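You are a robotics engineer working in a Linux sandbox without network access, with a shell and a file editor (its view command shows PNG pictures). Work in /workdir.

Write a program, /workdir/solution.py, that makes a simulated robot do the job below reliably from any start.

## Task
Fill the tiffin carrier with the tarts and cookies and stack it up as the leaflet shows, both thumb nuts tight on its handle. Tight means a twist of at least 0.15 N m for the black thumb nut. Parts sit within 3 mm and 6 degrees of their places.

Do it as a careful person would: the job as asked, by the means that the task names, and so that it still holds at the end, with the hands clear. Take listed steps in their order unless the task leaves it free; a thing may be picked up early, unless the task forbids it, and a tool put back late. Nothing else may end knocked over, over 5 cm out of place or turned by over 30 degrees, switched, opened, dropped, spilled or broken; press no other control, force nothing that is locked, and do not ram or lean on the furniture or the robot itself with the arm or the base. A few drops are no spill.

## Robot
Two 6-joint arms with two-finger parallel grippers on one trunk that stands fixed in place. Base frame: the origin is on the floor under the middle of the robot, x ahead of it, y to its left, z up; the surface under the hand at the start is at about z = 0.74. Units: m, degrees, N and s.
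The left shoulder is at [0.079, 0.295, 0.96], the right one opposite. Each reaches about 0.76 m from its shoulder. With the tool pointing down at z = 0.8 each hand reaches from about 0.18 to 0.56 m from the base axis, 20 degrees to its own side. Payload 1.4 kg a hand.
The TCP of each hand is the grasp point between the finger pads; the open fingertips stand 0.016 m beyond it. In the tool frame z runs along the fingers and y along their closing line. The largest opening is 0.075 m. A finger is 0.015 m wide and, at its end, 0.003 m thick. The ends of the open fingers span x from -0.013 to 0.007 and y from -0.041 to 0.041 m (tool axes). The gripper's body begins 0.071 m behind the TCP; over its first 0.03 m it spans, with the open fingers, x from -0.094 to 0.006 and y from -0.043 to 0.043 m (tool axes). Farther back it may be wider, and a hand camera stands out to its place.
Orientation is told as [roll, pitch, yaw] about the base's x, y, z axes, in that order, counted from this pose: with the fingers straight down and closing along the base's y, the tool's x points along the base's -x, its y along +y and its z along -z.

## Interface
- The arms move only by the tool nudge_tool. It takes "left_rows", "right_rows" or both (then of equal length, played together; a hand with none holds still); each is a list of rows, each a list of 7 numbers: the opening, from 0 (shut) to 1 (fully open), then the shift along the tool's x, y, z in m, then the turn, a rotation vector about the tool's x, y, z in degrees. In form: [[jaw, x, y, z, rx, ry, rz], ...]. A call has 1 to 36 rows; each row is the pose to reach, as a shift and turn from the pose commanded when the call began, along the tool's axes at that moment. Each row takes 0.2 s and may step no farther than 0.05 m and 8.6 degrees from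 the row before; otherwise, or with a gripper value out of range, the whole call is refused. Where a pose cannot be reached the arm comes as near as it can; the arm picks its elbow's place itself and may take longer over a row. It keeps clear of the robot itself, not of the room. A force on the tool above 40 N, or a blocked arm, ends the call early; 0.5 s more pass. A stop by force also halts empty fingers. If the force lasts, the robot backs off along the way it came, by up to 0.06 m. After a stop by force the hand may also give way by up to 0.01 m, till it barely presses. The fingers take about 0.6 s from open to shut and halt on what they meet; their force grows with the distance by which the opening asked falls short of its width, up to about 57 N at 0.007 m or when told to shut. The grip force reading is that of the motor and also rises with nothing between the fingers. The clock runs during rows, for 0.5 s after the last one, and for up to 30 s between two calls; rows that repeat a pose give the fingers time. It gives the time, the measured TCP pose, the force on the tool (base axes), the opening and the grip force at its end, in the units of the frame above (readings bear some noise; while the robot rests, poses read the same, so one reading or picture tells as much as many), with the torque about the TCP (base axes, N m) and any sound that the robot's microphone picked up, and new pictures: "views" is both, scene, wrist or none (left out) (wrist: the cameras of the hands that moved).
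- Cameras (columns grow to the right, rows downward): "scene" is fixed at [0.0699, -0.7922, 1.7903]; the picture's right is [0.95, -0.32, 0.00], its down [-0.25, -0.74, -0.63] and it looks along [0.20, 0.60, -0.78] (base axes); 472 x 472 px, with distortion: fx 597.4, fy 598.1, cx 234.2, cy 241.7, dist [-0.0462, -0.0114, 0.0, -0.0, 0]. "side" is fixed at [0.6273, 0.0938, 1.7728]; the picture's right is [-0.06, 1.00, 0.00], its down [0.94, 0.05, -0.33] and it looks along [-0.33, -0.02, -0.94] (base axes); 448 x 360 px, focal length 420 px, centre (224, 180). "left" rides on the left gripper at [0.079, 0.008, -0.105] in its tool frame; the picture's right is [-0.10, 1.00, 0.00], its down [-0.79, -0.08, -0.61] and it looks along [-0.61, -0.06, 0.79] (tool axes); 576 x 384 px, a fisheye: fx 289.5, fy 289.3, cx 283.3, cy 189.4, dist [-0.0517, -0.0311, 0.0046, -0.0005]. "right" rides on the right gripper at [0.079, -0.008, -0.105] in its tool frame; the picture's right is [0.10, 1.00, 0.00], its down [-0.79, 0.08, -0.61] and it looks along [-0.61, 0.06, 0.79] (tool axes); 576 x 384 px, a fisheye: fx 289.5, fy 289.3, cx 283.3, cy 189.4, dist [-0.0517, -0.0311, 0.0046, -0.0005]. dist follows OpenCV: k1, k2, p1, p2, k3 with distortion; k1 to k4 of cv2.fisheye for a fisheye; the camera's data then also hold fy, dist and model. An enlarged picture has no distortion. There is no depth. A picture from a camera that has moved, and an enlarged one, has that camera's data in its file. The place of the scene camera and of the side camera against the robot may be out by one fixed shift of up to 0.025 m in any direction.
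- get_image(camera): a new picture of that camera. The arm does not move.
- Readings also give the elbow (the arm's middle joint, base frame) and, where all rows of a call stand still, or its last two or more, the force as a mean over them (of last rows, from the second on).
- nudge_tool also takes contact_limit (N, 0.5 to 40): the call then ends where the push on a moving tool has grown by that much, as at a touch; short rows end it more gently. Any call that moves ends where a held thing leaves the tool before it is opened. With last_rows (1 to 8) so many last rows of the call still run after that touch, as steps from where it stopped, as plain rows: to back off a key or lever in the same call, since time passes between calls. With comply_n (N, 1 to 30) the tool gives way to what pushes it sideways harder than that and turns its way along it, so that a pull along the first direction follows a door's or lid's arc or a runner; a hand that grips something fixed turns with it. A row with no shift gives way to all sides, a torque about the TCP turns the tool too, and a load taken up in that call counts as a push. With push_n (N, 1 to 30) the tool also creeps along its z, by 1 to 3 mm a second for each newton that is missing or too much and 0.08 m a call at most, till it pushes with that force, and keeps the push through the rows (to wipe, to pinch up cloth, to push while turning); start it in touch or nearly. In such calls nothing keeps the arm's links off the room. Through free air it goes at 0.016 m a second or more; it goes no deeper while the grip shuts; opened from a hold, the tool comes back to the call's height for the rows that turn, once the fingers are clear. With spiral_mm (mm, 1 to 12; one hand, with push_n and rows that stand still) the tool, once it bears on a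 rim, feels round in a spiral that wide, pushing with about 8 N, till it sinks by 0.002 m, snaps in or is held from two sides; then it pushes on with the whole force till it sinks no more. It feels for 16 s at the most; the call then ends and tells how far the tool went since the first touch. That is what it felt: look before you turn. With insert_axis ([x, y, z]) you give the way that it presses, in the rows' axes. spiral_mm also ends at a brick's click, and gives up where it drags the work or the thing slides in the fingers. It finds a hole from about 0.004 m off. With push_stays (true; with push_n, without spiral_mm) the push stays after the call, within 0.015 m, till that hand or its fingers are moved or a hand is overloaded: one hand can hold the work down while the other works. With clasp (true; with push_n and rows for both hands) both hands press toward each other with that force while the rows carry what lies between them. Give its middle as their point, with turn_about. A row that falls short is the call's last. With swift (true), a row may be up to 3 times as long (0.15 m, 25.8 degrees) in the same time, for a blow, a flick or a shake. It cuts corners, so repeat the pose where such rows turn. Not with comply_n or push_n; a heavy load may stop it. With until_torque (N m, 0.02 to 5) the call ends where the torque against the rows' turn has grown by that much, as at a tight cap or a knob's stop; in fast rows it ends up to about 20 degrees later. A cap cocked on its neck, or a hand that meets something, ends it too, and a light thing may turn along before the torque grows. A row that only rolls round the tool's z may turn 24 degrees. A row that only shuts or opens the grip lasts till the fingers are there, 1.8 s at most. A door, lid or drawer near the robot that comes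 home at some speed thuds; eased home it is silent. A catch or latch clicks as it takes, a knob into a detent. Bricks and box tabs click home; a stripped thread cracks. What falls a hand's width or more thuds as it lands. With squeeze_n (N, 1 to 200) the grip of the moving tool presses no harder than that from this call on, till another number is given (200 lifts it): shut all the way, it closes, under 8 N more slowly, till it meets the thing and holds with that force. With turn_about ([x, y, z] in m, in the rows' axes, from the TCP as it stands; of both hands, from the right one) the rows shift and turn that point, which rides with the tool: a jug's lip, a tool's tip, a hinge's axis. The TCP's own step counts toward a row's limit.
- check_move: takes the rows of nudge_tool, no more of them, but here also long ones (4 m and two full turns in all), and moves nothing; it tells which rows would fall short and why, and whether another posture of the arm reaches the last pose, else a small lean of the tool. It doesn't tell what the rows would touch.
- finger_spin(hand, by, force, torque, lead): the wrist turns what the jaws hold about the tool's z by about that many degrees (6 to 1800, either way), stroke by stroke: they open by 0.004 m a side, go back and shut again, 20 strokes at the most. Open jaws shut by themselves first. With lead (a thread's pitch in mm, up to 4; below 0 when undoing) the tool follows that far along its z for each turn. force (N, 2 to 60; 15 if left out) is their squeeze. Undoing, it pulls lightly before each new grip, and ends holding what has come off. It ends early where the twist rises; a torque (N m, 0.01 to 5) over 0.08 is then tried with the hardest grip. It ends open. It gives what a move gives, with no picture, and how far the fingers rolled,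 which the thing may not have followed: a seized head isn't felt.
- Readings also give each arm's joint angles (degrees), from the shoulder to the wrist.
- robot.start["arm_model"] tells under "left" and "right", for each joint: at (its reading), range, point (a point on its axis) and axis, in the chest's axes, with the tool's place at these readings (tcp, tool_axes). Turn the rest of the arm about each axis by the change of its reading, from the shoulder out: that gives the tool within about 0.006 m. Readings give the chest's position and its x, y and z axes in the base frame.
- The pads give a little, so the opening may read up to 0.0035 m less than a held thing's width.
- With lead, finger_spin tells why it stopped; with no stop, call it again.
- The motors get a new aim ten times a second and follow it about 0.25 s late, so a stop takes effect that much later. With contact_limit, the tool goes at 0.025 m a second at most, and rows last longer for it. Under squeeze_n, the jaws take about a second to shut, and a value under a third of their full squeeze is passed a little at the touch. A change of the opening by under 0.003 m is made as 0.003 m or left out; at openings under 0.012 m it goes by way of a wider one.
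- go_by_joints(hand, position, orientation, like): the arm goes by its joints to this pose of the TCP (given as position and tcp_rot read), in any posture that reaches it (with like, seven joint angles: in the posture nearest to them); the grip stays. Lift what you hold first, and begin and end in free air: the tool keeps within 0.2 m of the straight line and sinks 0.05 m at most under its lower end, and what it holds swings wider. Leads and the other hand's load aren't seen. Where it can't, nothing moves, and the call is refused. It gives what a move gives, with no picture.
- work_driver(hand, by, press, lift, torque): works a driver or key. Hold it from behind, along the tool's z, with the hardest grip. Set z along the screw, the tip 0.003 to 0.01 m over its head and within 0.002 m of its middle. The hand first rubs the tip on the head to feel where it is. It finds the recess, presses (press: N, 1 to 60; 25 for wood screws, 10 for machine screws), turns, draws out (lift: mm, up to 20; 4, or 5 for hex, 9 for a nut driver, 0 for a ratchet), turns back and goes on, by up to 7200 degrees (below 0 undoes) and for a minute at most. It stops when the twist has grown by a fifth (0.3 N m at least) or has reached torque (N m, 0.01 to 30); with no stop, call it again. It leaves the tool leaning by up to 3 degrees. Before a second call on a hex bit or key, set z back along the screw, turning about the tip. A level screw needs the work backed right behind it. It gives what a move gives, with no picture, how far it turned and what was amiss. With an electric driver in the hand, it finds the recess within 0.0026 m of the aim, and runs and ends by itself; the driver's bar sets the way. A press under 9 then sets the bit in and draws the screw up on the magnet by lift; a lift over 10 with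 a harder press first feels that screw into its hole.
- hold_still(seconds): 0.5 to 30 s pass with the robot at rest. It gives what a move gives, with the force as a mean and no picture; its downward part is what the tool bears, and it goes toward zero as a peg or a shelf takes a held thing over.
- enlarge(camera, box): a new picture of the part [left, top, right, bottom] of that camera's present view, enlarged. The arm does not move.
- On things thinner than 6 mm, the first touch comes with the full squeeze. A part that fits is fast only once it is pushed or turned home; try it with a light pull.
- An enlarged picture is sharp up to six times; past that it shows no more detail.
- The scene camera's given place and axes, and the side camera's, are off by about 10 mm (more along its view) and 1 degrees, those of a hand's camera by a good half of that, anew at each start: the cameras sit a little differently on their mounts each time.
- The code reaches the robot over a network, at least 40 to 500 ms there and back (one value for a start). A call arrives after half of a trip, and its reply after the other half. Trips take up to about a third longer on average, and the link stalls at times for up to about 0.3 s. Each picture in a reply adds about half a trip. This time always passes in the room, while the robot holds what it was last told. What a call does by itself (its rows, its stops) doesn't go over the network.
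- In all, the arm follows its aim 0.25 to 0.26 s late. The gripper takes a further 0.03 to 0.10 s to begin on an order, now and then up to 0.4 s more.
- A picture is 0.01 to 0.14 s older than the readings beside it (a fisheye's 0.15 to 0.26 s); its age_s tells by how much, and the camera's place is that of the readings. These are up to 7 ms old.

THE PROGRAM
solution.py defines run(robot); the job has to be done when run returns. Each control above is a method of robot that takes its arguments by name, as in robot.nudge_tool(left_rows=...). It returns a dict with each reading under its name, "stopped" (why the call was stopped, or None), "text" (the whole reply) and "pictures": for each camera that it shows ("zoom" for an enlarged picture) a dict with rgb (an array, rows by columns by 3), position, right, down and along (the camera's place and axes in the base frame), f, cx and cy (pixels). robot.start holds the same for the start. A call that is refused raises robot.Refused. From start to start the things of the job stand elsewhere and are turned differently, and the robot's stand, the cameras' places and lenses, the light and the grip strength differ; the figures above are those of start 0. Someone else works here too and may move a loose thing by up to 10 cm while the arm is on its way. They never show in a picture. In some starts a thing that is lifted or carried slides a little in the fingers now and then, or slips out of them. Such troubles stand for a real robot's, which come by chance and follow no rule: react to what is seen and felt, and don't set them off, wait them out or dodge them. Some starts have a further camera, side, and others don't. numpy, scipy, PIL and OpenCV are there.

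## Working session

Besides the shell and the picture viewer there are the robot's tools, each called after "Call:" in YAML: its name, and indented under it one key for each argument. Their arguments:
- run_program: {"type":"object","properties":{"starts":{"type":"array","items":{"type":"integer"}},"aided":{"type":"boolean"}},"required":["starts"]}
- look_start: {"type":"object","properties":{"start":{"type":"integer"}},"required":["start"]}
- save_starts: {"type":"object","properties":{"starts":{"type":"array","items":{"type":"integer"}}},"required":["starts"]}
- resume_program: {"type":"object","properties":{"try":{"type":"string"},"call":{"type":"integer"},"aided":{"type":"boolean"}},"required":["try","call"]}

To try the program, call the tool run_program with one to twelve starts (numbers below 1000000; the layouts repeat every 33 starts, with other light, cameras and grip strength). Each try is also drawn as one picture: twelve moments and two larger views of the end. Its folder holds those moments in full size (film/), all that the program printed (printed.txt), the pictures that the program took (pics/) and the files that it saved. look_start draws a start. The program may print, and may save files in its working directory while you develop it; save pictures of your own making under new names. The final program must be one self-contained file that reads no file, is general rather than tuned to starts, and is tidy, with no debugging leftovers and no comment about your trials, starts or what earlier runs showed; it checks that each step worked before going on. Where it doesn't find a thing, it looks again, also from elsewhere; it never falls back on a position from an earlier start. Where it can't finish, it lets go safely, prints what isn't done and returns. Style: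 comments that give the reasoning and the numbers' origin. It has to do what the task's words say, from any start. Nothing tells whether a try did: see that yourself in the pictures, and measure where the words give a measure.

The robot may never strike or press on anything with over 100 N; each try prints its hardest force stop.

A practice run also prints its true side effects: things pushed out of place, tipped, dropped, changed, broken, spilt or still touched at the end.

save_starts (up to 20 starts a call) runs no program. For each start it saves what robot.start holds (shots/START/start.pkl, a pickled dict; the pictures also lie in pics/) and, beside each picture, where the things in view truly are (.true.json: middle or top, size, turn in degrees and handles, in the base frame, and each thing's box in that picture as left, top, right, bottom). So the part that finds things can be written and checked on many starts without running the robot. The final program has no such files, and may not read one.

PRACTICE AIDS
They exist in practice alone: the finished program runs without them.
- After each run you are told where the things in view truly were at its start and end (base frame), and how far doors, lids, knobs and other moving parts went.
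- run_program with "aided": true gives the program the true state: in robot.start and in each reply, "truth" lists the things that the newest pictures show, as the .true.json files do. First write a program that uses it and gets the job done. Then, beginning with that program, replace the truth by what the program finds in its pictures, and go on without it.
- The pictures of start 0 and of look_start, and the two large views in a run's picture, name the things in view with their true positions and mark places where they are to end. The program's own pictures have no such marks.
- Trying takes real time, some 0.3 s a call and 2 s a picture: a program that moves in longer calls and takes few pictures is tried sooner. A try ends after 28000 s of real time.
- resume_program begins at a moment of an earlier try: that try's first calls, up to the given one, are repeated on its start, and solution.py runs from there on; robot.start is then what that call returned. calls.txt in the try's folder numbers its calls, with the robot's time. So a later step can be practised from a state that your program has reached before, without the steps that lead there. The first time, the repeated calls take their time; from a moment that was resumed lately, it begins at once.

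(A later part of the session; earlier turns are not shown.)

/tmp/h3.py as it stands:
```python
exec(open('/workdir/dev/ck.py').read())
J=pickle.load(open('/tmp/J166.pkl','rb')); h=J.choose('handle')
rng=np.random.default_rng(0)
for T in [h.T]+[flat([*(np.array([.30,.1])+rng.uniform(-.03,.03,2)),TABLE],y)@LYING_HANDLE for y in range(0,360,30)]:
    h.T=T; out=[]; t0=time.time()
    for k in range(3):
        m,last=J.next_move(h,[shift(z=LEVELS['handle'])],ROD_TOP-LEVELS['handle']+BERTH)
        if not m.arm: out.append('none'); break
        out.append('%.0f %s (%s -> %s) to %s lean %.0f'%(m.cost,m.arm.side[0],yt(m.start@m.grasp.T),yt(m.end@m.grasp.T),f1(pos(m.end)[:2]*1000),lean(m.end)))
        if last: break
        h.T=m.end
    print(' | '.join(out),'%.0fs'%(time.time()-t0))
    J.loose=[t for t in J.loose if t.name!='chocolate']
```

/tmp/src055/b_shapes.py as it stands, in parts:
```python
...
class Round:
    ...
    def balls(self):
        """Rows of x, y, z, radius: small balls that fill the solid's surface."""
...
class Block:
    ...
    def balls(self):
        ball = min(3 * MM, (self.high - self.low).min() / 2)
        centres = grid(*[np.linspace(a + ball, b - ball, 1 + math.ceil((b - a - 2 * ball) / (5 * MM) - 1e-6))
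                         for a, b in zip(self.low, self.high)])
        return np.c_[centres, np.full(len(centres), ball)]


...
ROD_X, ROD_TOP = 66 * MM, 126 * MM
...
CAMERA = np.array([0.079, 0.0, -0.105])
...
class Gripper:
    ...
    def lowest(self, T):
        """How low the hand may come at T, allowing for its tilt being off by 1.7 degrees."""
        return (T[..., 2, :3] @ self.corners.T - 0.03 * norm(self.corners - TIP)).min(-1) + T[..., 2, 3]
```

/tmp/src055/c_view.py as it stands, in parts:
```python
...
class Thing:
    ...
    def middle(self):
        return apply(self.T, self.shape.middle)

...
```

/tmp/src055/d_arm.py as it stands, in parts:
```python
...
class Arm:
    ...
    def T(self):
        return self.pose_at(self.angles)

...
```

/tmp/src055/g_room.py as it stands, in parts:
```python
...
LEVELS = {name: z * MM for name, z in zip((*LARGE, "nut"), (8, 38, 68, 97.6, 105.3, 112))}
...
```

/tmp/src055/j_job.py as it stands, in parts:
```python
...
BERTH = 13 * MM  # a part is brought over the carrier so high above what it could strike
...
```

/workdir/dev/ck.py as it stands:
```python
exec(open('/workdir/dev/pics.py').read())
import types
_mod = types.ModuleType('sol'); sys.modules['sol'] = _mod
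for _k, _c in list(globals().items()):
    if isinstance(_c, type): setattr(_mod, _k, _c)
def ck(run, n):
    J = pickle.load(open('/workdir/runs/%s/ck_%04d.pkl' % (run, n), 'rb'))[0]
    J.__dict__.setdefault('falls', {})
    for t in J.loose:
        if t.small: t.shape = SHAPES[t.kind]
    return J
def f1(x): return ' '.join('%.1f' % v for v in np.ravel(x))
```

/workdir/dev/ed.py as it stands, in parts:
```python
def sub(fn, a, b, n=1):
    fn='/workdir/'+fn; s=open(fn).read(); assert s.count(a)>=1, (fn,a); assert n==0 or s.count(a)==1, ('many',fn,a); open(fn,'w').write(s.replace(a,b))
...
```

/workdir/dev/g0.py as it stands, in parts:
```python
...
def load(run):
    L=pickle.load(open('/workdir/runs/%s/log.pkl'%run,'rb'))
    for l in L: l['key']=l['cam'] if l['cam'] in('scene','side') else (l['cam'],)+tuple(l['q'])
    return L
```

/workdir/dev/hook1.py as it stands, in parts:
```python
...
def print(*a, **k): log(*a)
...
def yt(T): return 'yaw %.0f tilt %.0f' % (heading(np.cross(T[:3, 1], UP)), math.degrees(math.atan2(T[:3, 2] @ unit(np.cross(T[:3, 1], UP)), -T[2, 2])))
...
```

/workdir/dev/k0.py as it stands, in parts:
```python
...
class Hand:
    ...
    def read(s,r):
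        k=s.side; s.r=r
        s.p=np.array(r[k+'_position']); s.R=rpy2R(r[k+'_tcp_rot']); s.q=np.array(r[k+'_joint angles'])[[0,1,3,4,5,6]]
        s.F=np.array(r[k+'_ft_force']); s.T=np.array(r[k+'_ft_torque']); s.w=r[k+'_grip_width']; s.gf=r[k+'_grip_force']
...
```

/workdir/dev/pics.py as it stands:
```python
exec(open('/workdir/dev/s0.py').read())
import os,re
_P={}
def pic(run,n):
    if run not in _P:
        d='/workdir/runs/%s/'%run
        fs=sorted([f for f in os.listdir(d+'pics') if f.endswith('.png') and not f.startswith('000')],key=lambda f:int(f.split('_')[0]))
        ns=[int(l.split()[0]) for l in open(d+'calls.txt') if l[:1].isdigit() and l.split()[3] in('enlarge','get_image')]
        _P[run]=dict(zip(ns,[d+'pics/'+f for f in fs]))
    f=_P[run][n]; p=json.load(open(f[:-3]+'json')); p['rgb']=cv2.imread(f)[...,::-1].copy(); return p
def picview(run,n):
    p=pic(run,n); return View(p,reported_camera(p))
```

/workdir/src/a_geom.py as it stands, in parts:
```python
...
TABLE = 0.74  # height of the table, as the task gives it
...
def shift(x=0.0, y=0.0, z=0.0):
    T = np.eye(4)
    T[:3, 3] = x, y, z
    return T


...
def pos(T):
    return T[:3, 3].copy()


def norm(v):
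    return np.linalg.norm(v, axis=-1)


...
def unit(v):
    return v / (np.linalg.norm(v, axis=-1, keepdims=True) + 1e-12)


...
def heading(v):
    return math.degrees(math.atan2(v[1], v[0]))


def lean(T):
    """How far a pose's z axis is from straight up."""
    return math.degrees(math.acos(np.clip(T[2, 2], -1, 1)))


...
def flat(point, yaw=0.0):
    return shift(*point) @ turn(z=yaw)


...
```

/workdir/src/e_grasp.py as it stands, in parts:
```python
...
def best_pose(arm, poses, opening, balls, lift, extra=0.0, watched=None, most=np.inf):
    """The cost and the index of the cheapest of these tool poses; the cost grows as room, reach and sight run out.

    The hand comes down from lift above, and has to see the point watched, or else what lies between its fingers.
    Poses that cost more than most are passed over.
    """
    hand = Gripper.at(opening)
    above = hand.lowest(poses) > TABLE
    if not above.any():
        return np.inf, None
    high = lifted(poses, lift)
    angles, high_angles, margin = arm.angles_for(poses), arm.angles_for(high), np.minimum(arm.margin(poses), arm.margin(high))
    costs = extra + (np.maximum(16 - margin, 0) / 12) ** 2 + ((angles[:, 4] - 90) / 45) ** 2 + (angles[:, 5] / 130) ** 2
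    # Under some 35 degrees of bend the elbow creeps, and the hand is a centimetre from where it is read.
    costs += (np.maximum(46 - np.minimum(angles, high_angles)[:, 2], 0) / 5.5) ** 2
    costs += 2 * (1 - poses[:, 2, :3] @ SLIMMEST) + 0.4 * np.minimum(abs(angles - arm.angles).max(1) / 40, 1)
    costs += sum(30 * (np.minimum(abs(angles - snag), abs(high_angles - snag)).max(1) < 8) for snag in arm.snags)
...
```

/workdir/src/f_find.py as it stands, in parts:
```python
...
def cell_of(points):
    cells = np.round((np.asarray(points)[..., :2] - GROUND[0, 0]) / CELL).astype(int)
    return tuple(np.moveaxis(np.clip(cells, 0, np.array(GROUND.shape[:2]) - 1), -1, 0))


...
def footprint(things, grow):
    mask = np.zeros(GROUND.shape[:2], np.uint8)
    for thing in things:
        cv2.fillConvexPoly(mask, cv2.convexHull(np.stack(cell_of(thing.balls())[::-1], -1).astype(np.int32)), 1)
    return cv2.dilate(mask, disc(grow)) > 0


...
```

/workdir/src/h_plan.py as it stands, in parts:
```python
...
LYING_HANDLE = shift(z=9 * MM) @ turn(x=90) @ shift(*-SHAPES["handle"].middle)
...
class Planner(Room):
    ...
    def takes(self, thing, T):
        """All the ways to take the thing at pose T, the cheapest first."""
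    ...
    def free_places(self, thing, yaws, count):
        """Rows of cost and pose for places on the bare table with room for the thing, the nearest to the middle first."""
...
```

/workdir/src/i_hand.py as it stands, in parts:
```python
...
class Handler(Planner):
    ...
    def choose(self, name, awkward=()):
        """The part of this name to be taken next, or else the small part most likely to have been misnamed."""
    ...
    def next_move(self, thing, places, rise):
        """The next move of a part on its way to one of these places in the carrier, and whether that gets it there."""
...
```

```bash
cd /workdir; cat > /tmp/h4.py <<'EOF'
exec(open('/workdir/dev/ck.py').read())
J=pickle.load(open('/tmp/J166.pkl','rb')); h=J.choose('handle')
print('carrier',f1(pos(J.carrier.T)*1000),'handle',f1(h.middle*1000),[ (t.name,f1(t.middle*1000)) for t in J.loose])
J.loose=[t for t in J.loose if t.name!='chocolate']
rng=np.random.default_rng(0)
for y in range(0,360,30):
    h.T=flat([*(np.array([.30,.1])+rng.uniform(-.03,.03,2)),TABLE],y)@LYING_HANDLE
    b=h.balls(); c=J.carrier.balls()
    g=(norm(b[:,None,:3]-c[None,:,:3])-b[:,None,3]-c[None,:,3]).min()
    tk=J.takes(h,h.T)
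    print(y,f1(h.middle*1000),'gap to carrier %.0f'%(g*1000),'grip dir',f1(h.T[:2,2]),len(tk),[(m.arm.side[0],round(m.cost),yt(m.start@m.grasp.T)) for m in tk[:3]])
EOF
OMP_NUM_THREADS=1 timeout 500 python /tmp/h4.py; grep -n "handle" src/b_shapes.py; sed -n '/^def tool/,/^$/p' src/*.py
```

```text
carrier 416.0 102.0 740.0 handle 275.1 101.0 759.6 [('handle', '275.1 101.0 759.6'), ('nut', '172.1 112.0 749.0'), ('cashew', '558.1 556.0 750.0'), ('chocolate', '488.1 648.0 750.0'), ('chocolate', '256.1 124.0 750.0')]
0 308.2 86.2 749.0 gap to carrier -3 grip dir 0.0 -1.0 3 [('l', 11, 'yaw -90 tilt -15'), ('r', 23, 'yaw 90 tilt 48'), ('l', 75, 'yaw -90 tilt 0')]
30 272.5 71.0 749.0 gap to carrier 39 grip dir 0.5 -0.9 10 [('l', 8, 'yaw -60 tilt 15'), ('l', 9, 'yaw -60 tilt -0'), ('r', 9, 'yaw 120 tilt 15')]
60 318.8 124.8 749.0 gap to carrier 12 grip dir 0.9 -0.5 2 [('r', 15, 'yaw 150 tilt -15'), ('r', 79, 'yaw 150 tilt 0')]
90 306.4 113.8 749.0 gap to carrier 25 grip dir 1.0 -0.0 1 [('r', 11, 'yaw 180 tilt -15')]
120 302.6 126.1 749.0 gap to carrier 21 grip dir 0.9 0.5 2 [('l', 10, 'yaw -150 tilt -15'), ('l', 12, 'yaw -150 tilt -0')]
150 319.0 70.2 749.0 gap to carrier 8 grip dir 0.5 0.9 1 [('l', 19, 'yaw -120 tilt -15')]
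180 321.4 72.0 749.0 gap to carrier 2 grip dir 0.0 1.0 0 []
210 313.8 80.5 749.0 gap to carrier -3 grip dir -0.5 0.9 3 [('r', 12, 'yaw 120 tilt -15'), ('l', 16, 'yaw -60 tilt 48'), ('r', 25, 'yaw 120 tilt -0')]
240 321.8 102.5 749.0 gap to carrier -3 grip dir -0.9 0.5 2 [('r', 9, 'yaw 150 tilt -0'), ('r', 62, 'yaw 150 tilt -15')]
270 288.0 95.4 749.0 gap to carrier 45 grip dir -1.0 0.0 0 []
300 271.7 77.5 749.0 gap to carrier 52 grip dir -0.9 -0.5 2 [('r', 20, 'yaw 30 tilt 0'), ('l', 20, 'yaw 30 tilt 0')]
330 310.2 108.8 749.0 gap to carrier -4 grip dir -0.5 -0.9 4 [('l', 9, 'yaw -120 tilt -15'), ('r', 10, 'yaw 60 tilt 48'), ('l', 11, 'yaw -120 tilt -0')]
155:    "handle": Shape(*[Block((26.5 * s, 58 * s), (-6.8, 6.8), (0, 3), drawn=(0,)) for s in SIDES],
def tool(point, yaw, tilt=0.0, roll=0.0):
    """A tool pose; tilt swings the fingers from straight down toward the direction yaw."""
    return flat(point, yaw) @ turn(y=-tilt) @ turn(x=roll) @ TOOL_DOWN
```

```bash
cd /workdir; cat src/g_room.py; sed -n '/^def standing/,$p' src/f_find.py | head -230
```

```text
# ---------------------------------------------------------------------------------------------
# What stands where, and the ways through it.
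# ---------------------------------------------------------------------------------------------
# Where the left hand looks from (point, yaw, tilt); the right one mirrors it. Together they show each
# place within reach at least twice, over the height of the finished carrier, from postures of all kinds.
LOOKOUTS = (((0.24, 0.28, 0.96), 0, 0), ((0.25, 0.07, 0.96), -10, 0), ((0.28, 0.2, 0.96), 0, -15), ((0.40, 0.10, 0.96), 30, 5),
            ((0.48, 0.08, 1.0), -40, 25), ((0.40, 0.35, 0.96), -60, 0), ((0.48, 0.28, 1.02), 0, 20), ((0.48, 0.36, 0.96), 55, 15))
REST = (0.2, 0.47, 0.97), 50, 0
LARGE = (*TIERS, "lid", "handle")
KINDS = {name: "tier" if name in TIERS else name for name in LARGE}
# Where each part's underside comes to lie, above the base's.
LEVELS = {name: z * MM for name, z in zip((*LARGE, "nut"), (8, 38, 68, 97.6, 105.3, 112))}
SURE = 0.2  # a small part's doubt stays under this unless it lies oddly


class Room:
    def __init__(self, robot):
        self.arms = [Arm(robot, side) for side in ("left", "right")]
        self.carrier = None  # the base with all that is stacked on it
        self.stacked = []  # the names of those parts
        self.filling = []  # the poses, in the carrier's frame, of the pastries in the open tier
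        self.loose = []
        self.mirages = []  # places where a part seemed to be, and a close look showed none
        self.falls = {}  # by name, the places over which parts slipped out of a hand
        self.clutter, self.board, self.bare = np.zeros((0, 4)), None, None

    def other(self, arm):
        return self.arms[1 - self.arms.index(arm)]

    def things(self, but=None):
        filling = [Thing("filling", "pastry", self.carrier.T @ T) for T in self.filling]
        return [t for t in (self.carrier, *self.loose, *filling) if t and t is not but]

    def balls(self, but=None):
        return np.concatenate([BODY, self.clutter] + [t.balls() for t in self.things(but)])

    def neighbours(self, thing, view):
        """The things that may hide a piece of this one in the view."""
        sight = line(view.eye, thing.middle)[0]
        return [t for t in self.things(thing) if norm(sight - t.middle).min() < t.shape.radius + thing.shape.radius]

    def in_carrier(self, thing):
        return thing is not self.carrier and norm((thing.middle - pos(self.carrier.T))[:2]) < 50 * MM

    def floor_under(self, thing):
        if self.in_carrier(thing) and self.stacked and self.stacked[-1] in TIERS:
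            return self.carrier.T[2, 3] + LEVELS[self.stacked[-1]] + TIER_FLOOR
        return TABLE + BOARD_HEIGHT * self.board[cell_of(thing.middle)]

    @staticmethod
    def own_pose(arm, point, yaw, tilt):
        side = 1 if arm.side == "left" else -1
        return tool(np.multiply(point, [1, side, 1]), yaw * side, tilt)

    def clear_test(self, arm, opening, berth):
        """A test of whether the hand, at a pose, is clear of everything, with its load over all that stands near."""
        load, balls = arm.load, self.balls(arm.load)
        balls[len(BODY):, 3] += berth
        hands = {Gripper.at(arm.width), Gripper.at(arm.width if load else opening)}

        def clear(T):
            if any(hand.lowest(T) < TABLE + 0.02 or hand.clearance(T, near_balls(balls, pos(T))) < 0.012 for hand in hands):
                return False
            if not load:
                return True
            there = load.at(T @ arm.held)
            under, own = balls[norm(balls[:, :2] - there.middle[:2]) < load.shape.radius + 0.015 + berth], there.balls()
            return (under[:, 2] + under[:, 3]).max(initial=TABLE) + 0.012 < (own[:, 2] - own[:, 3]).min()

        return clear

    def way_to(self, arm, goal, opening, berth):
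        """Three legs of poses: straight up, across by the joints at the least height that is clear, and straight down."""
        start, clear = arm.T, self.clear_test(arm, opening, berth)
        for height in np.arange(min(start[2, 3], goal[2, 3]), 1.1, 0.015):
            up, down = ([arm.within_reach(lifted(T, h), min(arm.margin(T) + h / 0.01, 8))
                         for h in np.arange(0, max(height - T[2, 3], 0) + 0.01, 0.015)] for T in (start, goal))
            a, b = arm.angles_for(up[-1]), arm.angles_for(down[-1])
            across = [arm.pose_at(angles) for angles in np.linspace(a, b, 2 + int(abs(b - a).max() / 2.5))]
            if all(map(clear, across)):
                return up[1:], across[1:], down[-2::-1]

    def route(self, arm, goal, opening):
        """Go to goal leg by leg, since the arm cuts corners. It sags on the way, so things get 12 mm more berth if they can."""
        legs = self.way_to(arm, goal, opening, 0.012) or self.way_to(arm, goal, opening, 0.0)
        if not legs:
            raise Failed("there is no clear way for the %s hand" % arm.side)
        for k, leg in enumerate(legs):
            last = not any(legs[k + 1:])
            if leg and not arm.follow(leg[:-1] + [goal] if last else leg, rest=0, shake=last):
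                raise Failed("the %s hand was stopped on its way: %s" % (arm.side, arm.reply["stopped"]))
            arm.opening = opening  # the fingers spread only once they are up

    def go(self, arm, goal, opening=None):
        """Go to goal with the other hand out of the way, and have the fingers at this opening there."""
        self.park(self.other(arm))
        d, opening = gap(arm.T, goal), opening or arm.opening
        if norm(d[:3]) < 0.012 and norm(d[3:]) < 10:
            arm.opening = opening
            arm.follow([goal], rest=0, shake=True)
        else:
            self.route(arm, goal, opening)
        arm.confirm(goal, 0.02)

    def park(self, arm):
        rest = self.own_pose(arm, *REST)
        if norm(pos(rest) - pos(arm.T)) > 0.03:
            self.route(arm, rest, arm.opening)

    def tour(self, sway):
        """A picture from each lookout; sway shifts them all, for another look."""
        pictures = []
        for arm in self.arms:
            for point, yaw, tilt in LOOKOUTS:
                self.go(arm, arm.within_reach(self.own_pose(arm, np.add(point, [0, 0.04 * sway, 0]), yaw + 20 * sway, tilt)), OPEN)
                pictures.append((arm, arm.picture()))
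        return pictures

    def first_survey(self):
        """Calibrate the cameras and the arms, and find everything."""
        pictures = []
        for sway in (0, 1, -1):
            pictures += self.tour(sway)
            for arm in self.arms:
                arm.find_mount([picture for owner, picture in pictures if owner is arm])
                arm.set_errors(np.zeros(9))
            views = [arm.view_of(picture, OPEN) for arm, picture in pictures]
            align_views(self.arms, views)
            found = find_things(views, ("base", *LARGE))
            if sum(not t.small for t in found) == 6:
                break
        sure = [t for t in found if t.doubt < SURE]
        if not any(t.name == "base" for t in sure):
            raise Failed("the carrier's base is not to be seen")
        adjust(self.arms, views, sure)
        self.carrier = next(t for t in found if t.name == "base")
        self.clutter, self.board, self.bare = find_clutter(views, sure)
        self.take_stock([t for t in found if t is not self.carrier])

    def survey(self, sway):
        """Find again all that stands on the table."""
        views = [arm.view_of(picture, OPEN) for arm, picture in self.tour(sway)]
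        top = LEVELS[(*LARGE, "nut")[min(len(self.stacked), 3)]]
        for carrier in find_again(self.carrier, top, views):
            self.carrier.T = min(carrier.T @ SYMMETRIES["base"], key=lambda T: norm(gap(T, self.carrier.T)[3:]))
        wanted = [name for name in LARGE if name not in self.stacked]
        self.take_stock(find_things(views, wanted, [self.carrier], self.falls.get("handle")))

    def take_stock(self, found):
        for thing in found:
            thing.doubt += any(norm(thing.middle[:2] - xy) < 0.01 for xy in self.mirages)
            if thing.small:
                thing.T = flat([*pos(thing.T)[:2], self.floor_under(thing)])
        # The carrier may hide a part from the lookouts, so one that was there is kept in mind till a close look rules it out.
        for known in self.loose:
            again = any(norm(t.middle - known.middle) < (0.02 if known.small else 0.2 * (t.name == known.name)) for t in found)
            if known.doubt <= SURE and not again and not self.in_carrier(known):
                known.doubt = SURE
                found.append(known)
        self.loose = found


def standing(name, kind, xy, views, yaws=range(0, 180, 15), shape=None, reach=4 * MM, posture=np.eye(4)):
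    """The part that stands on the table near xy, turned the way that suits its edges best, and its score."""
    steps = grid(span(reach, 2 * MM), span(reach, 2 * MM), [0], [0], [0], span(7.5, 2.5))
    best = Thing(name, kind, flat([*xy, TABLE]), shape), 0.0
    for yaw in yaws:
        thing = Thing(name, kind, flat([*xy, TABLE], yaw) @ posture, shape)
        for d, score in search(thing.T, thing.outlines(good_views(thing, views, 4)), pos(thing.T), steps, 1.2 * MM, keep=1):
            if score > best[1]:
                best = thing.at(nudged(thing.T, d)), score
    return best


def share(views, height, test):
    """For each cell, the share of the views in which its tint at this height passes the test."""
    points = ground(height)
    seen = np.array([sees_well(v, points) for v in views])
    return (np.array([test(tint_at(v, points)) for v in views]) & seen).sum(0) / np.maximum(seen.sum(0), 1).astype(np.float32)


def disc(radius):
    return cv2.getStructuringElement(cv2.MORPH_ELLIPSE, (2 * round(radius / CELL) + 1,) * 2)


def is_grey(tint):
    """The bare table, in light or shade, and steel."""
    return (norm(tint[..., :2]) < 0.09) & (tint[..., 2] > -0.55)


def is_wood(tint):
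    return (tint[..., 0] > 0.12) & (tint[..., 1] < -0.6 * tint[..., 0]) & (tint[..., 1] > -2 * tint[..., 0])


def brown_spots(views, height):
    """For each cell, how much it is like a small patch of brown at this height; wide stretches of wood drop out."""
    brown = share(views, height, lambda tint: tint[..., 0] > 0.1)
    return cv2.blur(cv2.morphologyEx(brown, cv2.MORPH_TOPHAT, disc(20 * MM)), (5, 5))


def find_handles(views, eye_scores, free):
    """The handle has two eyes 132 mm apart and, between them and 50 mm up, a grip of brown wood."""
    eye_scores = cv2.dilate(eye_scores, disc(CELL))
    yaws = np.arange(0, 180, 3)
    slides = np.round(np.c_[np.cos(np.radians(yaws)), np.sin(np.radians(yaws))] * ROD_X / CELL).astype(int)
    best, yaw_at = np.zeros((2, *free.shape))
    for yaw, d in zip(yaws, slides):
        both = np.roll(eye_scores, d, (0, 1)) * np.roll(eye_scores, -d, (0, 1))
        best, yaw_at = np.maximum(best, both), np.where(both > best, yaw, yaw_at)
    return [standing("handle", "handle", xy, views, [yaw_at[cell_of(xy)]])
            for xy, _ in peaks(np.sqrt(best) * brown_spots(views, 50 * MM) * free, 20 * MM, 0.1)[:12]]


def find_fallen_handles(views, free):
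    """On its side the handle has its grip 9 mm over the table, or up to 18 mm higher on the board or on a small part."""
    found = []
    for height in (9, 18, 27):
        lying = shift(z=height * MM) @ turn(x=math.degrees(math.acos((height - 9) / 49.5))) @ shift(z=-49.5 * MM)
        found += [standing("handle", "handle", xy, views, range(0, 360, 15), reach=10 * MM, posture=lying)
                  for xy, _ in peaks(cv2.blur(brown_spots(views, height * MM), (19, 19)) * free, 40 * MM, 0.2)[:5]]
    return found


def top_tint(views, xy):
    return tint_of(views, np.r_[ring(xy, 9 * MM, 14 * MM), ring(xy, 4 * MM, 14 * MM, 8)])


def footprint(things, grow):
    mask = np.zeros(GROUND.shape[:2], np.uint8)
    for thing in things:
        cv2.fillConvexPoly(mask, cv2.convexHull(np.stack(cell_of(thing.balls())[::-1], -1).astype(np.int32)), 1)
    return cv2.dilate(mask, disc(grow)) > 0


def find_things(views, wanted, known=(), fall=None):
    """The parts that these aligned views show on the table: the wanted large ones, and all small ones.

    fall is the place over which the handle slipped out of a hand, if it did.
    """
    scores = joint_scores(views, DRUMS)
    for family in scores:
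        scores[family][footprint(known, 3 * MM)] = 0
    things = [standing(name, "lid" if name == "lid" else "tier", xy, views)[0]
              for name, xy in coloured_parts(views, scores, 0.3).items() if name in wanted]
    # The true base and handle score about 0.48, their best look-alikes about 0.3.
    if "base" in wanted:
        steel = cv2.blur(share(views, BASE_HEIGHT, is_grey), (30, 30)) > 0.8
        places = peaks(scores["disc"] * steel * ~footprint(things, 0), 50 * MM, 0.2)[:6]
        things += best_of([standing("base", "base", xy, views) for xy, _ in places], 0.36)
    if "handle" in wanted:
        free = ~footprint([*things, *known], 0)
        handles = find_handles(views, scores["eye"], free)
        if fall is not None and not best_of(handles, 0.42):
            handles += find_fallen_handles(views, free & (norm(GROUND - fall) < 0.15))
        things += best_of(handles, 0.36)
    # A small part stands by itself on the table or the board, unlike a print on a carton or a label.
    floor = share(views, 0, lambda tint: is_grey(tint) | is_wood(tint))
    solid = np.concatenate([t.balls() for t in (*things, *known)] + [np.zeros((1, 4))])
    reached = np.min([norm(GROUND - view.arm.kin.waist[:2]) for view in views], 0) < 0.76
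    for xy, score in peaks(scores["small"] * reached, 22 * MM, 0.48):
        tint = top_tint(views, xy)
        around = ring(xy, 26 * MM, 0)
        around = around[around[:, 0] >= min(BEAM_FACE + 0.02, xy[0])]  # the table ends about under the beam
        alone = floor[cell_of(around)].mean() > 0.5 and (norm(solid[:, :2] - xy) - solid[:, 3]).min() > 8 * MM
        if tint is not None and alone and not is_grey(tint):
            misfit, name = min((norm((tint - TINTS[n]) * [1, 1, 0.25]), n) for n in (*PASTRIES, "nut"))
            things.append(Thing(name, "nut" if name == "nut" else "pastry", flat([*xy, TABLE + (0 if name == "nut" else 3 * MM)])))
            things[-1].doubt = misfit + max(0.65 - score, 0)
    return things


def find_again(carrier, top, views):
    """The carrier, stacked up to top, at its last place or as far from it as a person would move it."""
    near = norm(GROUND - pos(carrier.T)[:2]) < 0.15
    score = joint_scores(views, {"carrier": [(56, 2, round(top / MM))]})["carrier"] * near
    places = [pos(carrier.T)[:2]] + [xy for xy, _ in peaks(score, 30 * MM, 0.2)[:3]]
    return best_of([standing("base", "base", xy, views, shape=carrier.shape) for xy in places], 0.3)


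def best_of(scored, least):
    return [thing for thing, score in sorted(scored, key=lambda s: -s[1])[:1] if score > least]


def columns(mask, height, ball):
    """Balls over the top and the sides of a prism with this footprint."""
    step = round(1.5 * ball / CELL)
    inner = cv2.erode(mask.astype(np.uint8), disc(ball))
    side = GROUND[(inner > cv2.erode(inner, disc(CELL)))][::2]
    rows = [np.c_[xy, np.full((len(xy), 2), [TABLE + z, ball])]
            for xy, z in [(GROUND[::step, ::step][inner[::step, ::step] > 0], height - ball)]
            + [(side, z) for z in np.arange(height - ball, 0, -1.5 * ball)]]
    return np.concatenate(rows)


def find_clutter(views, things):
    """Balls that fill the board and whatever else stands about, and the cells where the table is bare."""
    own = footprint(things, 12 * MM)
    wood = cv2.morphologyEx((share(views, BOARD_HEIGHT, is_wood) > 0.5).astype(np.uint8), cv2.MORPH_OPEN, disc(25 * MM))
    pieces, labels = cv2.connectedComponents(wood)
    board = np.zeros_like(wood)
    for label in range(1, pieces):
        cells = np.argwhere(labels == label)
        if norm(GROUND[tuple(cells.T)].mean(0) - np.mean([pos(t.T)[:2] for t in things if t.kind == "pastry"], 0)) < 0.2:
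            cv2.fillConvexPoly(board, cv2.boxPoints(cv2.minAreaRect(cells[:, ::-1].astype(np.float32))).round().astype(np.int32), 1)
    open_table = ~footprint(things, 30 * MM) & (GROUND[..., 0] > 0.27)  # nearer, the views may show the robot's dark stand

    def dark(tint):
        mask = (tint[..., 2] < -0.55) & (tint[..., 0] < 0.03) & open_table
        return cv2.morphologyEx(mask.astype(np.uint8), cv2.MORPH_CLOSE, disc(45 * MM)) > 0

    # The only tall thing among the parts is the dark printer. Its edges, where they are found, bound it better than its colour.
    tall = cv2.morphologyEx(((share(views, 40 * MM, dark) > 0.7) & ~own).astype(np.uint8), cv2.MORPH_OPEN, disc(25 * MM)) > 0
    dim = share(views, 60 * MM, lambda tint: (tint[..., 2] < -0.3) & (tint[..., 0] < 0.05)) * (GROUND[..., 0] > 0.27)
    places = [xy for xy, _ in peaks(cv2.blur(dim, (55, 55)), 0.07, 0.2)[:4]]
    printer = best_of([standing("printer", "printer", xy, views, [0], reach=40 * MM) for xy in places], 0.42)
    if printer:
        tall = tall & ~footprint(printer, 40 * MM) | footprint(printer, 2 * MM)
    else:
        tall = (cv2.dilate(tall.astype(np.uint8), disc(40 * MM)) > 0) & ~own
    # Between the parts' own places there is surely table, and neither its edge nor the leaflet.
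    between = np.zeros_like(wood)
    cv2.fillConvexPoly(between, cv2.convexHull(np.argwhere(own)[:, ::-1].astype(np.int32)), 1)
    bare = (between > 0) & (board == 0) & (cv2.dilate(tall.astype(np.uint8), disc(20 * MM)) == 0)
    return np.r_[columns(board, BOARD_HEIGHT, 4 * MM), columns(tall, 72 * MM, 6 * MM)], board > 0, bare


def resting(thing, floor):
    """The thing, let down or raised till it touches this floor."""
    balls = thing.balls()
    return thing.at(raised(thing.T, floor - (balls[:, 2] - balls[:, 3]).min()))


# Bands round a small part (their radii and heights, and the surface's normal there, outward and upward)
# and each kind's hue on them: its underside, its wall, the rim of its top and the middle of its top.
BANDS = (np.arange(2, 10.1, 2), 0, 0, -1), (13.9, np.arange(2, 12.1, 2), 1, -0.14), (11, 19, 0.4, 1), (1.5, 20.3, 0, 1)
HUES = {"pineapple": ((0.15, -0.9), (0.15, -0.9), (0.24, -0.64), (0.55, -0.81)), "chocolate": ((0.27, -0.11),) * 4,
        "cashew": ((0.85, -0.03), (0.85, -0.03), (0.36, -0.49), (0.36, -0.49)), "nut": ((0.0, 0.0),) * 4}
OUTWARD = np.array([turn(z=yaw)[:3, 0] for yaw in np.arange(32) * 360 / 32])


def band_points(thing, view, radii, heights, outward, upward):
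    """A band's points (along it by across it), and which of them face the camera."""
    points = (np.reshape(radii, (-1, 1)) * OUTWARD[:, None] + np.reshape(heights, (-1, 1)) * UP) * MM
    points = apply(thing.T, points * thing.shape.high / SHAPES["pastry"].high)
    normals = unit(outward * OUTWARD + upward * UP) @ thing.T[:3, :3].T
    return points, view.shows(points) & (dot(normals[:, None], unit(view.eye - points)) > 0.3)


def icing_misfit(thing, view):
    """A chocolate tart is one brown all over, but for a thin white ring of 9.5 mm radius on its top."""
    def on_white_line(points):
        steps = 1.5 * MM * OUTWARD[::4] @ view.T[:3, :3].T
        around = tint_at(view, points[..., None, :] + steps)[..., 2]
        return tint_at(view, points)[..., 2] - np.maximum(around[..., :4], around[..., 4:]).min(-1) > 0.3

    points, facing = band_points(thing, view, np.arange(7, 12, 0.5), 19.8, 0.2, 1)
    missing = (facing.all(1) & ~on_white_line(points).any(1)).sum() / max(facing.all(1).sum(), 12)
    bare = np.concatenate([points[facing] for points, facing in (band_points(thing, view, *band) for band in BANDS[:2])])
    return min(missing + (on_white_line(bare).sum() / 10 if len(bare) else 0), 1)


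def likeness(thing, view):
    """How unlike its best name the thing's colours are (0 is a match, 0.5 another colour), and that name."""
    misfits = {name: [] for name in HUES if (name == "nut") == (thing.kind == "nut")}
    for k, band in enumerate(BANDS):
        points, facing = band_points(thing, view, *band)
        if facing.mean() > 0.1:
            hues = tint_at(view, points[facing])[:, :2]
            hue = np.median(hues, 0)
            mottle = 2 * norm(hues - hue).mean() if k == 0 else 0  # unlike any top, an underside is plain
            for name in misfits:
                misfits[name].append(norm(hue - HUES[name][k]) / (norm(HUES[name][k]) + 0.3) + mottle)
    misfit, name = min((np.mean(found or 1.0), name) for name, found in misfits.items())
    return misfit + (0.4 * icing_misfit(thing, view) if name == "chocolate" else 0), name


# How a small part may lie: its tilts, each with the number of ways round to try, and how far off them it may be.
POSTURES = {"pastry": (((0, 1), (26, 8), (82, 16), (155, 6), (180, 1)), 8), "nut": (((0, 1), (90, 16), (180, 1)), 1.5)}


def examine(thing, view, others=()):
    """How a small part near thing's place lies: upright, leaning, on its side or upside down.

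    Gives the part as seen, a score (0.6 for a true part, under 0.3 for anything else) and its lead over any other way up.
    """
    tries, middle = [], thing.middle
    steps = steps_around(view, middle, 15 * MM, 5 * MM, 1.25 * MM)
    postures, play = POSTURES[thing.kind]
    for tilt, ways in postures:
        for yaw in np.arange(ways) * 360 / ways:
            guess = thing.at(flat(middle, yaw) @ turn(y=tilt) @ shift(*-thing.shape.middle))
            for d, score in search(guess.T, guess.outlines([view], others), middle, steps, 0.7 * MM, keep=1):
```

```bash
cd /workdir; cat > /tmp/e2.py <<'EOF'
exec(open('/workdir/dev/ed.py').read())
sub('src/e_grasp.py', '''    above = hand.lowest(poses) > TABLE
''', '''    above = (hand.lowest(poses) > TABLE) & (poses[:, 2, :3] @ unit(CAMERA) > -0.1)  # nor may the camera look up from below
''')
EOF
python /tmp/e2.py; ./build.sh dev/hook0.py dev/hook1.py dev/x15.py; sed -i 's/np.array(\[.30,.1\])+rng.uniform(-.03,.03,2)/np.array([.30,.0])+rng.uniform(-.02,.02,2)/' /tmp/h3.py; OMP_NUM_THREADS=1 timeout 550 python /tmp/h3.py; cat dev/x28.py dev/x15.py; cat dev/hook1.py
```

```text
27 r (yaw -3 tilt 11 -> yaw 30 tilt 32) to 573.1 14.7 lean 90 | 13 r (yaw 30 tilt 40 -> yaw 172 tilt -50) to 416.0 102.0 lean 0 1s
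none 0s
none 0s
none 0s
none 0s
86 l (yaw 30 tilt 15 -> yaw -120 tilt 15) to 314.4 105.3 lean 90 | 13 r (yaw 60 tilt 48 -> yaw 172 tilt -42) to 416.0 102.0 lean 0 0s
none 0s
35 l (yaw -90 tilt 32 -> yaw -0 tilt 32) to 577.1 0.2 lean 90 | 17 r (yaw -0 tilt 40 -> yaw 172 tilt -50) to 416.0 102.0 lean 0 1s
none 0s
none 0s
none 0s
none 0s
none 0s
RESUME = '/workdir/runs/049_start141/ck_0085.pkl'
def run(robot):
    job = make(robot)
    job.open_steps()[0][1]()
    job.open_steps()[0][1]()
    print('The carrier', job.stacked)
for _n in ('put_in', 'stack', 'review', 'start_nut', 'run_down', 'seat_base', 'first_survey', 'recover', 'tighten'):
    wrap_method(Job, _n, (lambda n: lambda s, *a, **k: (checkpoint(s) if n != 'first_survey' else 0, log('=====', n, [x for x in a if isinstance(x, str)], N())))(_n))
wrap_method(Job, 'review', None, lambda s, r, *a: log('   filling', ' | '.join(f1(pos(T) * 1000) for T in s.filling), ' off:', ' | '.join(f1(pos(inv(s.carrier.T) @ t.T) * 1000) for t in s.loose if s.in_carrier(t))))
def print(*a, **k):
    log(*a)
    if str(a[0]).startswith(('Setback', 'Not done', 'The carrier')): _print(N(), *a)
def run(robot):
    job, troubles = make(robot), (Failed, robot.Refused, ValueError, IndexError)
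    if globals().get('BEFORE'): BEFORE(job)
    job.do(troubles)
    job.withdraw(troubles)
    undone = [words for words, _ in job.open_steps()]
    print("Not done: %s." % ", ".join(undone) if undone else "The carrier is filled and stacked, and both nuts are tight.")
# ---- development only: logging and checkpoints ----
import os, glob, builtins
VERBOSE = False
RESUME = None
LOG = open('log.txt', 'w')
def log(*a): builtins.print(*a, file=LOG); LOG.flush()
_print = builtins.print
def print(*a, **k): log(*a)
def f1(x): return ' '.join('%.1f' % v for v in np.ravel(x))
CUR = {}
def make(robot):
    if RESUME:
        J, n, start = pickle.load(open(RESUME, 'rb')); spy = Spy(robot, start, n)
        for a in J.arms: a.robot = spy; a.take(robot.start)
    else:
        J = Job(Spy(robot))
    CUR['J'] = J; return J
def checkpoint(J):
    spy = J.arms[0].robot; keep = [(a.robot, a.reply) for a in J.arms]
    for a in J.arms: a.robot = None; a.reply = None
    try: open('ck_%04d.pkl' % spy.n, 'wb').write(dumps((J, spy.n, spy.start)))
    finally:
        for a, (r, q) in zip(J.arms, keep): a.robot = r; a.reply = q
import io, sys, types
_mod = types.ModuleType('sol'); sys.modules['sol'] = _mod
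for _k, _c in list(globals().items()):
    if isinstance(_c, type) and _c.__module__ == Thing.__module__ and _k != 'Thing': _c.__module__ = 'sol'; setattr(_mod, _k, _c)
Thing.__module__ = 'sol'; _mod.Thing = Thing
dumps = pickle.dumps
def N(): return CUR['J'].arms[0].robot.n
_fit = fit
def fit(thing, views, spread, others=(), steps=None, blur=0.7 * MM):
    T, s = _fit(thing, views, spread, others, steps, blur); CUR['fit'] = T, s; return T, s
_refit = refit
def refit(thing, view, spread, steps, others=(), least=SEEN):
    T0 = thing.T; ok = _refit(thing, view, spread, steps, others, least); T, s = CUR['fit']
    log('   %d fit %s %.2f d %s%s' % (N(), thing.name, s, f1(d6(T0, T)), '' if ok else '  FAILED'))
    tr = CUR['J'].arms[0].robot.last.get('truth'); C = CUR['J'].carrier
    if tr and thing.kind == 'pastry':
        tr = tr['things'] if isinstance(tr, dict) else tr
        base = [t for t in tr if 'base' in t['name']]; m = apply(T, [0, 0, .0107])
        if base: CUR['base'] = np.array(base[0]['centre']) - [0, 0, .063]
        if 'base' in CUR and norm(m[:2] - pos(C.T)[:2]) < .07:
            e = min(((m - pos(C.T)) - (np.array(t['centre']) - CUR['base']) for t in tr), key=norm); w = unit(m - view.eye)
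            log('        vs truth %s along %.1f' % (f1(e * 1000), e @ w * 1000))
    view.drawn = getattr(view, 'drawn', []) + [thing.at(T)]
    overlay(view, view.drawn[-3:], '%04d' % N())
    return ok
_examine = examine
def examine(thing, view, others=()):
    t0 = time.time(); r = _examine(thing, view, others); overlay(view, [r[0]], '%04d' % N())
    d = dict(view.__dict__, arm=types.SimpleNamespace(table_tint=view.arm.table_tint), edge_maps={}, log=None, drawn=[])
    open('e_%04d_%d.pkl' % (N(), len(glob.glob('e_%04d*' % N()))), 'wb').write(dumps((thing, d, others, r)))
    log('   %d examine %s doubt %.2f -> %s lean %.0f score %.2f lead %.2f d %s (%.1fs)' % (N(), thing.name, thing.doubt, r[0].name, lean(r[0].T), r[1], r[2], f1((r[0].middle - thing.middle) * 1000), time.time() - t0)); return r
_examine_large = examine_large
def examine_large(thing, view, others=()):
    r = _examine_large(thing, view, others); overlay(view, [r[0]], '%04d' % N())
    log('   %d examine %s lean %.0f score %.2f lead %.2f d %s' % (N(), thing.name, lean(r[0].T), r[1], r[2], f1(d6(thing.T, r[0].T)))); return r
def wrap_method(cls, name, before=None, after=None):
    f = getattr(cls, name)
    def g(s, *a, **k):
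        if before: before(s, *a, **k)
        t0 = time.time(); r = f(s, *a, **k); CUR['dt'] = time.time() - t0
        if after: after(s, r, *a, **k)
        return r
    setattr(cls, name, g)
_follow = Arm.follow
def follow(a, path, *p, **k):
    r = _follow(a, path, *p, **k); d = d6(path[-1] @ shift(*TIP), a.T @ shift(*TIP))
    CALLS.write('      follow %s off %s\n' % ('shake' if k.get('shake') else '', f1(d))); return r
Arm.follow = follow
def yt(T): return 'yaw %.0f tilt %.0f' % (heading(np.cross(T[:3, 1], UP)), math.degrees(math.atan2(T[:3, 2] @ unit(np.cross(T[:3, 1], UP)), -T[2, 2])))
wrap_method(Handler, 'pick', lambda s, t, m: log(' %d pick %s at %s lean %.0f %s cost %.1f %s -> %s' % (N(), t.name, f1(pos(t.T) * 1000), lean(t.T), m.arm.side, m.cost, yt(m.start @ m.grasp.T), m.end is not None and '%s lean %.0f %s' % (f1(pos(m.end) * 1000), lean(m.end), yt(m.end @ m.grasp.T)))))
wrap_method(Arm, 'grip', None, lambda a, r, o, *p, **k: log('   %d grip %.1f -> %.1f F %.1f' % (N(), o * 1000, a.width * 1000, a.reply[a.side + '_grip_force'])))
wrap_method(Handler, 'refit_load', None, lambda s, r, a, v, *p, **k: log('      in hand', f1(d6(inv(a.grasp.T), a.held))))
wrap_method(Stacker, 'misses', None, lambda s, r, t, p: log('      misses', f1(r * 1000)))
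def inside_truth(J):
    tr = J.arms[0].robot.last.get('truth')
    if not tr: return ''
    tr = tr['things'] if isinstance(tr, dict) else tr
    base = [t for t in tr if 'base' in t['name']]
    if not base: return 'no base of %d' % len(tr)
    B = inv(flat(base[0]['centre'], base[0]['yaw'])); P = [apply(B, t['centre']) * 1000 for t in tr if 'tart' in t['name'] or 'cookie' in t['name']]
    return 'TRUE base %s %s offs %s' % (base[0]['centre'][:2], base[0]['yaw'], f1([norm(abs(p[:2]) - 22.3) for p in P if norm(p[:2]) < 55]))
wrap_method(Fastener, 'look_at_nut', None, lambda s, r, a, o: log('      nut %s %.2f carrier %s %s' % (o.side, s.nuts[o] * 1000, f1(p6(s.carrier.T)), inside_truth(s))))
wrap_method(Stacker, 'look_at_work', None, lambda s, r, a, **k: a.load.kind != 'pastry' and inside_truth(s) and log('      ', inside_truth(s)))
wrap_method(Job, 'stroke_poses', None, lambda s, r, a, m: CUR.__setitem__('stroke', '%s %s .. %s' % (a.side, yt(r[0]), yt(r[-1]))))
wrap_method(Job, 'straddle', None, lambda s, r, a, *m: log('    stroke', CUR['stroke']))
_tw = Job.twist
def twist(arm): r = _tw(arm); log('      twist %s %.3f w %.1f %s F %s' % (arm.side, r, arm.width * 1000, yt(arm.T), f1(arm.reply[arm.side + '_ft_force']))); return r
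Job.twist = staticmethod(twist)
wrap_method(Room, 'take_stock', None, lambda s, r, f: log(' stock', f1(p6(s.carrier.T)[[0, 1, 5]]), '; '.join('%s %s %.2f' % (t.name, f1(pos(t.T) * 1000), t.doubt) for t in s.loose)))
wrap_method(Handler, 'let_go', lambda s, a: a.load.kind == 'pastry' and s.in_carrier(a.load) and log('      SET %s %s %s' % (a.load.name, f1(pos(inv(s.carrier.T) @ a.load.T) * 1000), yt(a.T))))
wrap_method(Job, 'put_in', None, lambda s, r, *a: s.filling and log('      AFTER', f1(pos(s.filling[-1]) * 1000)))
```

```bash
cd /workdir; cat > /tmp/h5.py <<'EOF'
exec(open('/workdir/dev/ck.py').read())
J=pickle.load(open('/tmp/J166.pkl','rb')); h=J.choose('handle')
J.loose=[t for t in J.loose if t.name not in('chocolate','cashew')]
rng=np.random.default_rng(0); n=0
while n<20:
    h.T=flat([*(np.array([.40,.1])+rng.uniform(-.15,.15,2)),TABLE],rng.uniform(0,360))@LYING_HANDLE
    b=h.balls(); c=J.balls(h); c=c[norm(c[:,:3]-h.middle)<.15]
    g=(norm(b[:,None,:3]-c[None,:,:3])-b[:,None,3]-c[None,:,3]).min() if len(c) else 1
    if g<.002 or norm((h.middle-pos(J.carrier.T))[:2])<.07 or J.board[cell_of(h.middle)]: continue
    n+=1; out=['at %s dir %.0f gap %.0f takes %d'%(f1(h.middle[:2]*1000),heading(h.T[:3,2]),g*1000,len(J.takes(h,h.T)))]
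    for k in range(3):
        m,last=J.next_move(h,[shift(z=LEVELS['handle'])],ROD_TOP-LEVELS['handle']+BERTH)
        if not m.arm: out.append('none'); break
        out.append('%.0f %s (%s -> %s) lean %.0f'%(m.cost,m.arm.side[0],yt(m.start@m.grasp.T),yt(m.end@m.grasp.T),lean(m.end)))
        if last: break
        h.T=m.end
    print(' | '.join(out))
EOF
OMP_NUM_THREADS=1 timeout 550 python /tmp/h5.py
```

```text
at 255.0 194.0 dir -121 gap 56 takes 2 | none
at 530.5 194.8 dir -89 gap 30 takes 4 | 83 l (yaw -89 tilt 15 -> yaw -120 tilt 15) lean 90 | 13 r (yaw 60 tilt 48 -> yaw 172 tilt -42) lean 0
at 302.7 209.0 dir 105 gap 42 takes 7 | 14 l (yaw -75 tilt 48 -> yaw -120 tilt -42) lean 0 | 2 r (yaw 60 tilt 37 -> yaw -8 tilt 37) lean 0
at 287.3 151.2 dir 143 gap 47 takes 2 | none
at 544.3 155.7 dir 144 gap 15 takes 4 | 75 l (yaw -36 tilt 48 -> yaw -120 tilt -42) lean 0 | 2 r (yaw 60 tilt 37 -> yaw -8 tilt 37) lean 0
at 395.8 216.8 dir -114 gap 7 takes 2 | none
at 275.2 199.8 dir -167 gap 45 takes 2 | none
at 321.8 212.9 dir -69 gap 56 takes 0 | none
at 309.9 232.6 dir 41 gap 39 takes 5 | 23 l (yaw 41 tilt 0 -> yaw -120 tilt -0) lean 90 | 13 r (yaw 60 tilt 48 -> yaw 172 tilt -42) lean 0
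at 281.6 138.7 dir -116 gap 6 takes 10 | 13 r (yaw 64 tilt 48 -> yaw 172 tilt -42) lean 0
at 382.1 236.4 dir 90 gap 30 takes 6 | 15 l (yaw -90 tilt 48 -> yaw -120 tilt -42) lean 0 | 2 r (yaw 60 tilt 37 -> yaw -8 tilt 37) lean 0
at 534.7 88.0 dir -177 gap 33 takes 0 | none
at 529.6 -15.5 dir 172 gap 11 takes 7 | 19 r (yaw -8 tilt 40 -> yaw 172 tilt -50) lean 0
at 528.2 240.4 dir -85 gap 63 takes 7 | 24 l (yaw -85 tilt 15 -> yaw -120 tilt 15) lean 90 | 13 r (yaw 60 tilt 48 -> yaw 172 tilt -42) lean 0
at 509.1 244.4 dir -105 gap 59 takes 2 | none
at 294.6 241.8 dir -130 gap 61 takes 8 | 24 l (yaw -130 tilt 15 -> yaw -120 tilt 15) lean 90 | 13 r (yaw 60 tilt 48 -> yaw 172 tilt -42) lean 0
at 496.7 94.0 dir -6 gap 2 takes 0 | none
at 490.6 227.1 dir 6 gap 16 takes 2 | 23 l (yaw 6 tilt 15 -> yaw -120 tilt 15) lean 90 | 13 r (yaw 60 tilt 48 -> yaw 172 tilt -42) lean 0
at 262.2 169.6 dir 131 gap 39 takes 4 | none
at 258.5 165.8 dir -84 gap 49 takes 9 | 14 r (yaw 96 tilt 40 -> yaw 172 tilt -50) lean 0
```

```bash
cd /workdir; cat > /tmp/h6.py <<'EOF'
exec(open('/workdir/dev/ck.py').read())
J=pickle.load(open('/tmp/J166.pkl','rb')); h=J.choose('handle')
J.loose=[t for t in J.loose if t.name not in('chocolate','cashew')]
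h.T=flat([.29,.15,TABLE],50)@LYING_HANDLE
P=J.free_places(h,dict.fromkeys(range(0,180,30),0.),30)
print([(round(c,1),f1(pos(T)[:2]*1000),round(heading(T[:3,0]))) for c,T in P])
img=np.zeros(J.bare.shape+(3,),np.uint8); img[J.bare]=(0,160,0); img[J.board]=(0,100,200); img[footprint([J.carrier],0)]=(255,255,255); img[footprint([h],0)]=(0,0,255)
cv2.imwrite('/tmp/a.png',img[::-1,::-1])
EOF
OMP_NUM_THREADS=1 timeout 550 python /tmp/h6.py
```

```text
[(np.float64(2.6), '532.0 32.0', 30), (np.float64(2.7), '300.0 64.0', 60), (np.float64(2.9), '524.0 64.0', 60), (np.float64(3.0), '548.0 0.0', 120), (np.float64(3.1), '548.0 0.0', 90), (np.float64(3.1), '524.0 16.0', 150), (np.float64(3.2), '300.0 80.0', 150), (np.float64(3.3), '308.0 88.0', 90), (np.float64(3.3), '284.0 48.0', 30), (np.float64(3.3), '548.0 -40.0', 90), (np.float64(3.3), '548.0 40.0', 90), (np.float64(3.3), '540.0 -16.0', 0), (np.float64(3.5), '292.0 88.0', 30), (np.float64(3.6), '532.0 88.0', 90), (np.float64(3.7), '292.0 96.0', 120), (np.float64(3.8), '564.0 16.0', 150), (np.float64(3.9), '268.0 40.0', 0), (np.float64(3.9), '300.0 104.0', 60), (np.float64(4.0), '564.0 40.0', 120), (np.float64(4.0), '260.0 56.0', 60), (np.float64(4.1), '548.0 -80.0', 90), (np.float64(4.3), '572.0 -32.0', 120), (np.float64(4.5), '300.0 128.0', 90), (np.float64(4.6), '556.0 80.0', 120), (np.float64(4.6), '268.0 88.0', 90), (np.float64(4.6), '548.0 96.0', 60), (np.float64(4.7), '292.0 120.0', 150), (np.float64(4.7), '540.0 24.0', 0), (np.float64(4.7), '300.0 128.0', 30), (np.float64(4.8), '244.0 48.0', 90)]
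```

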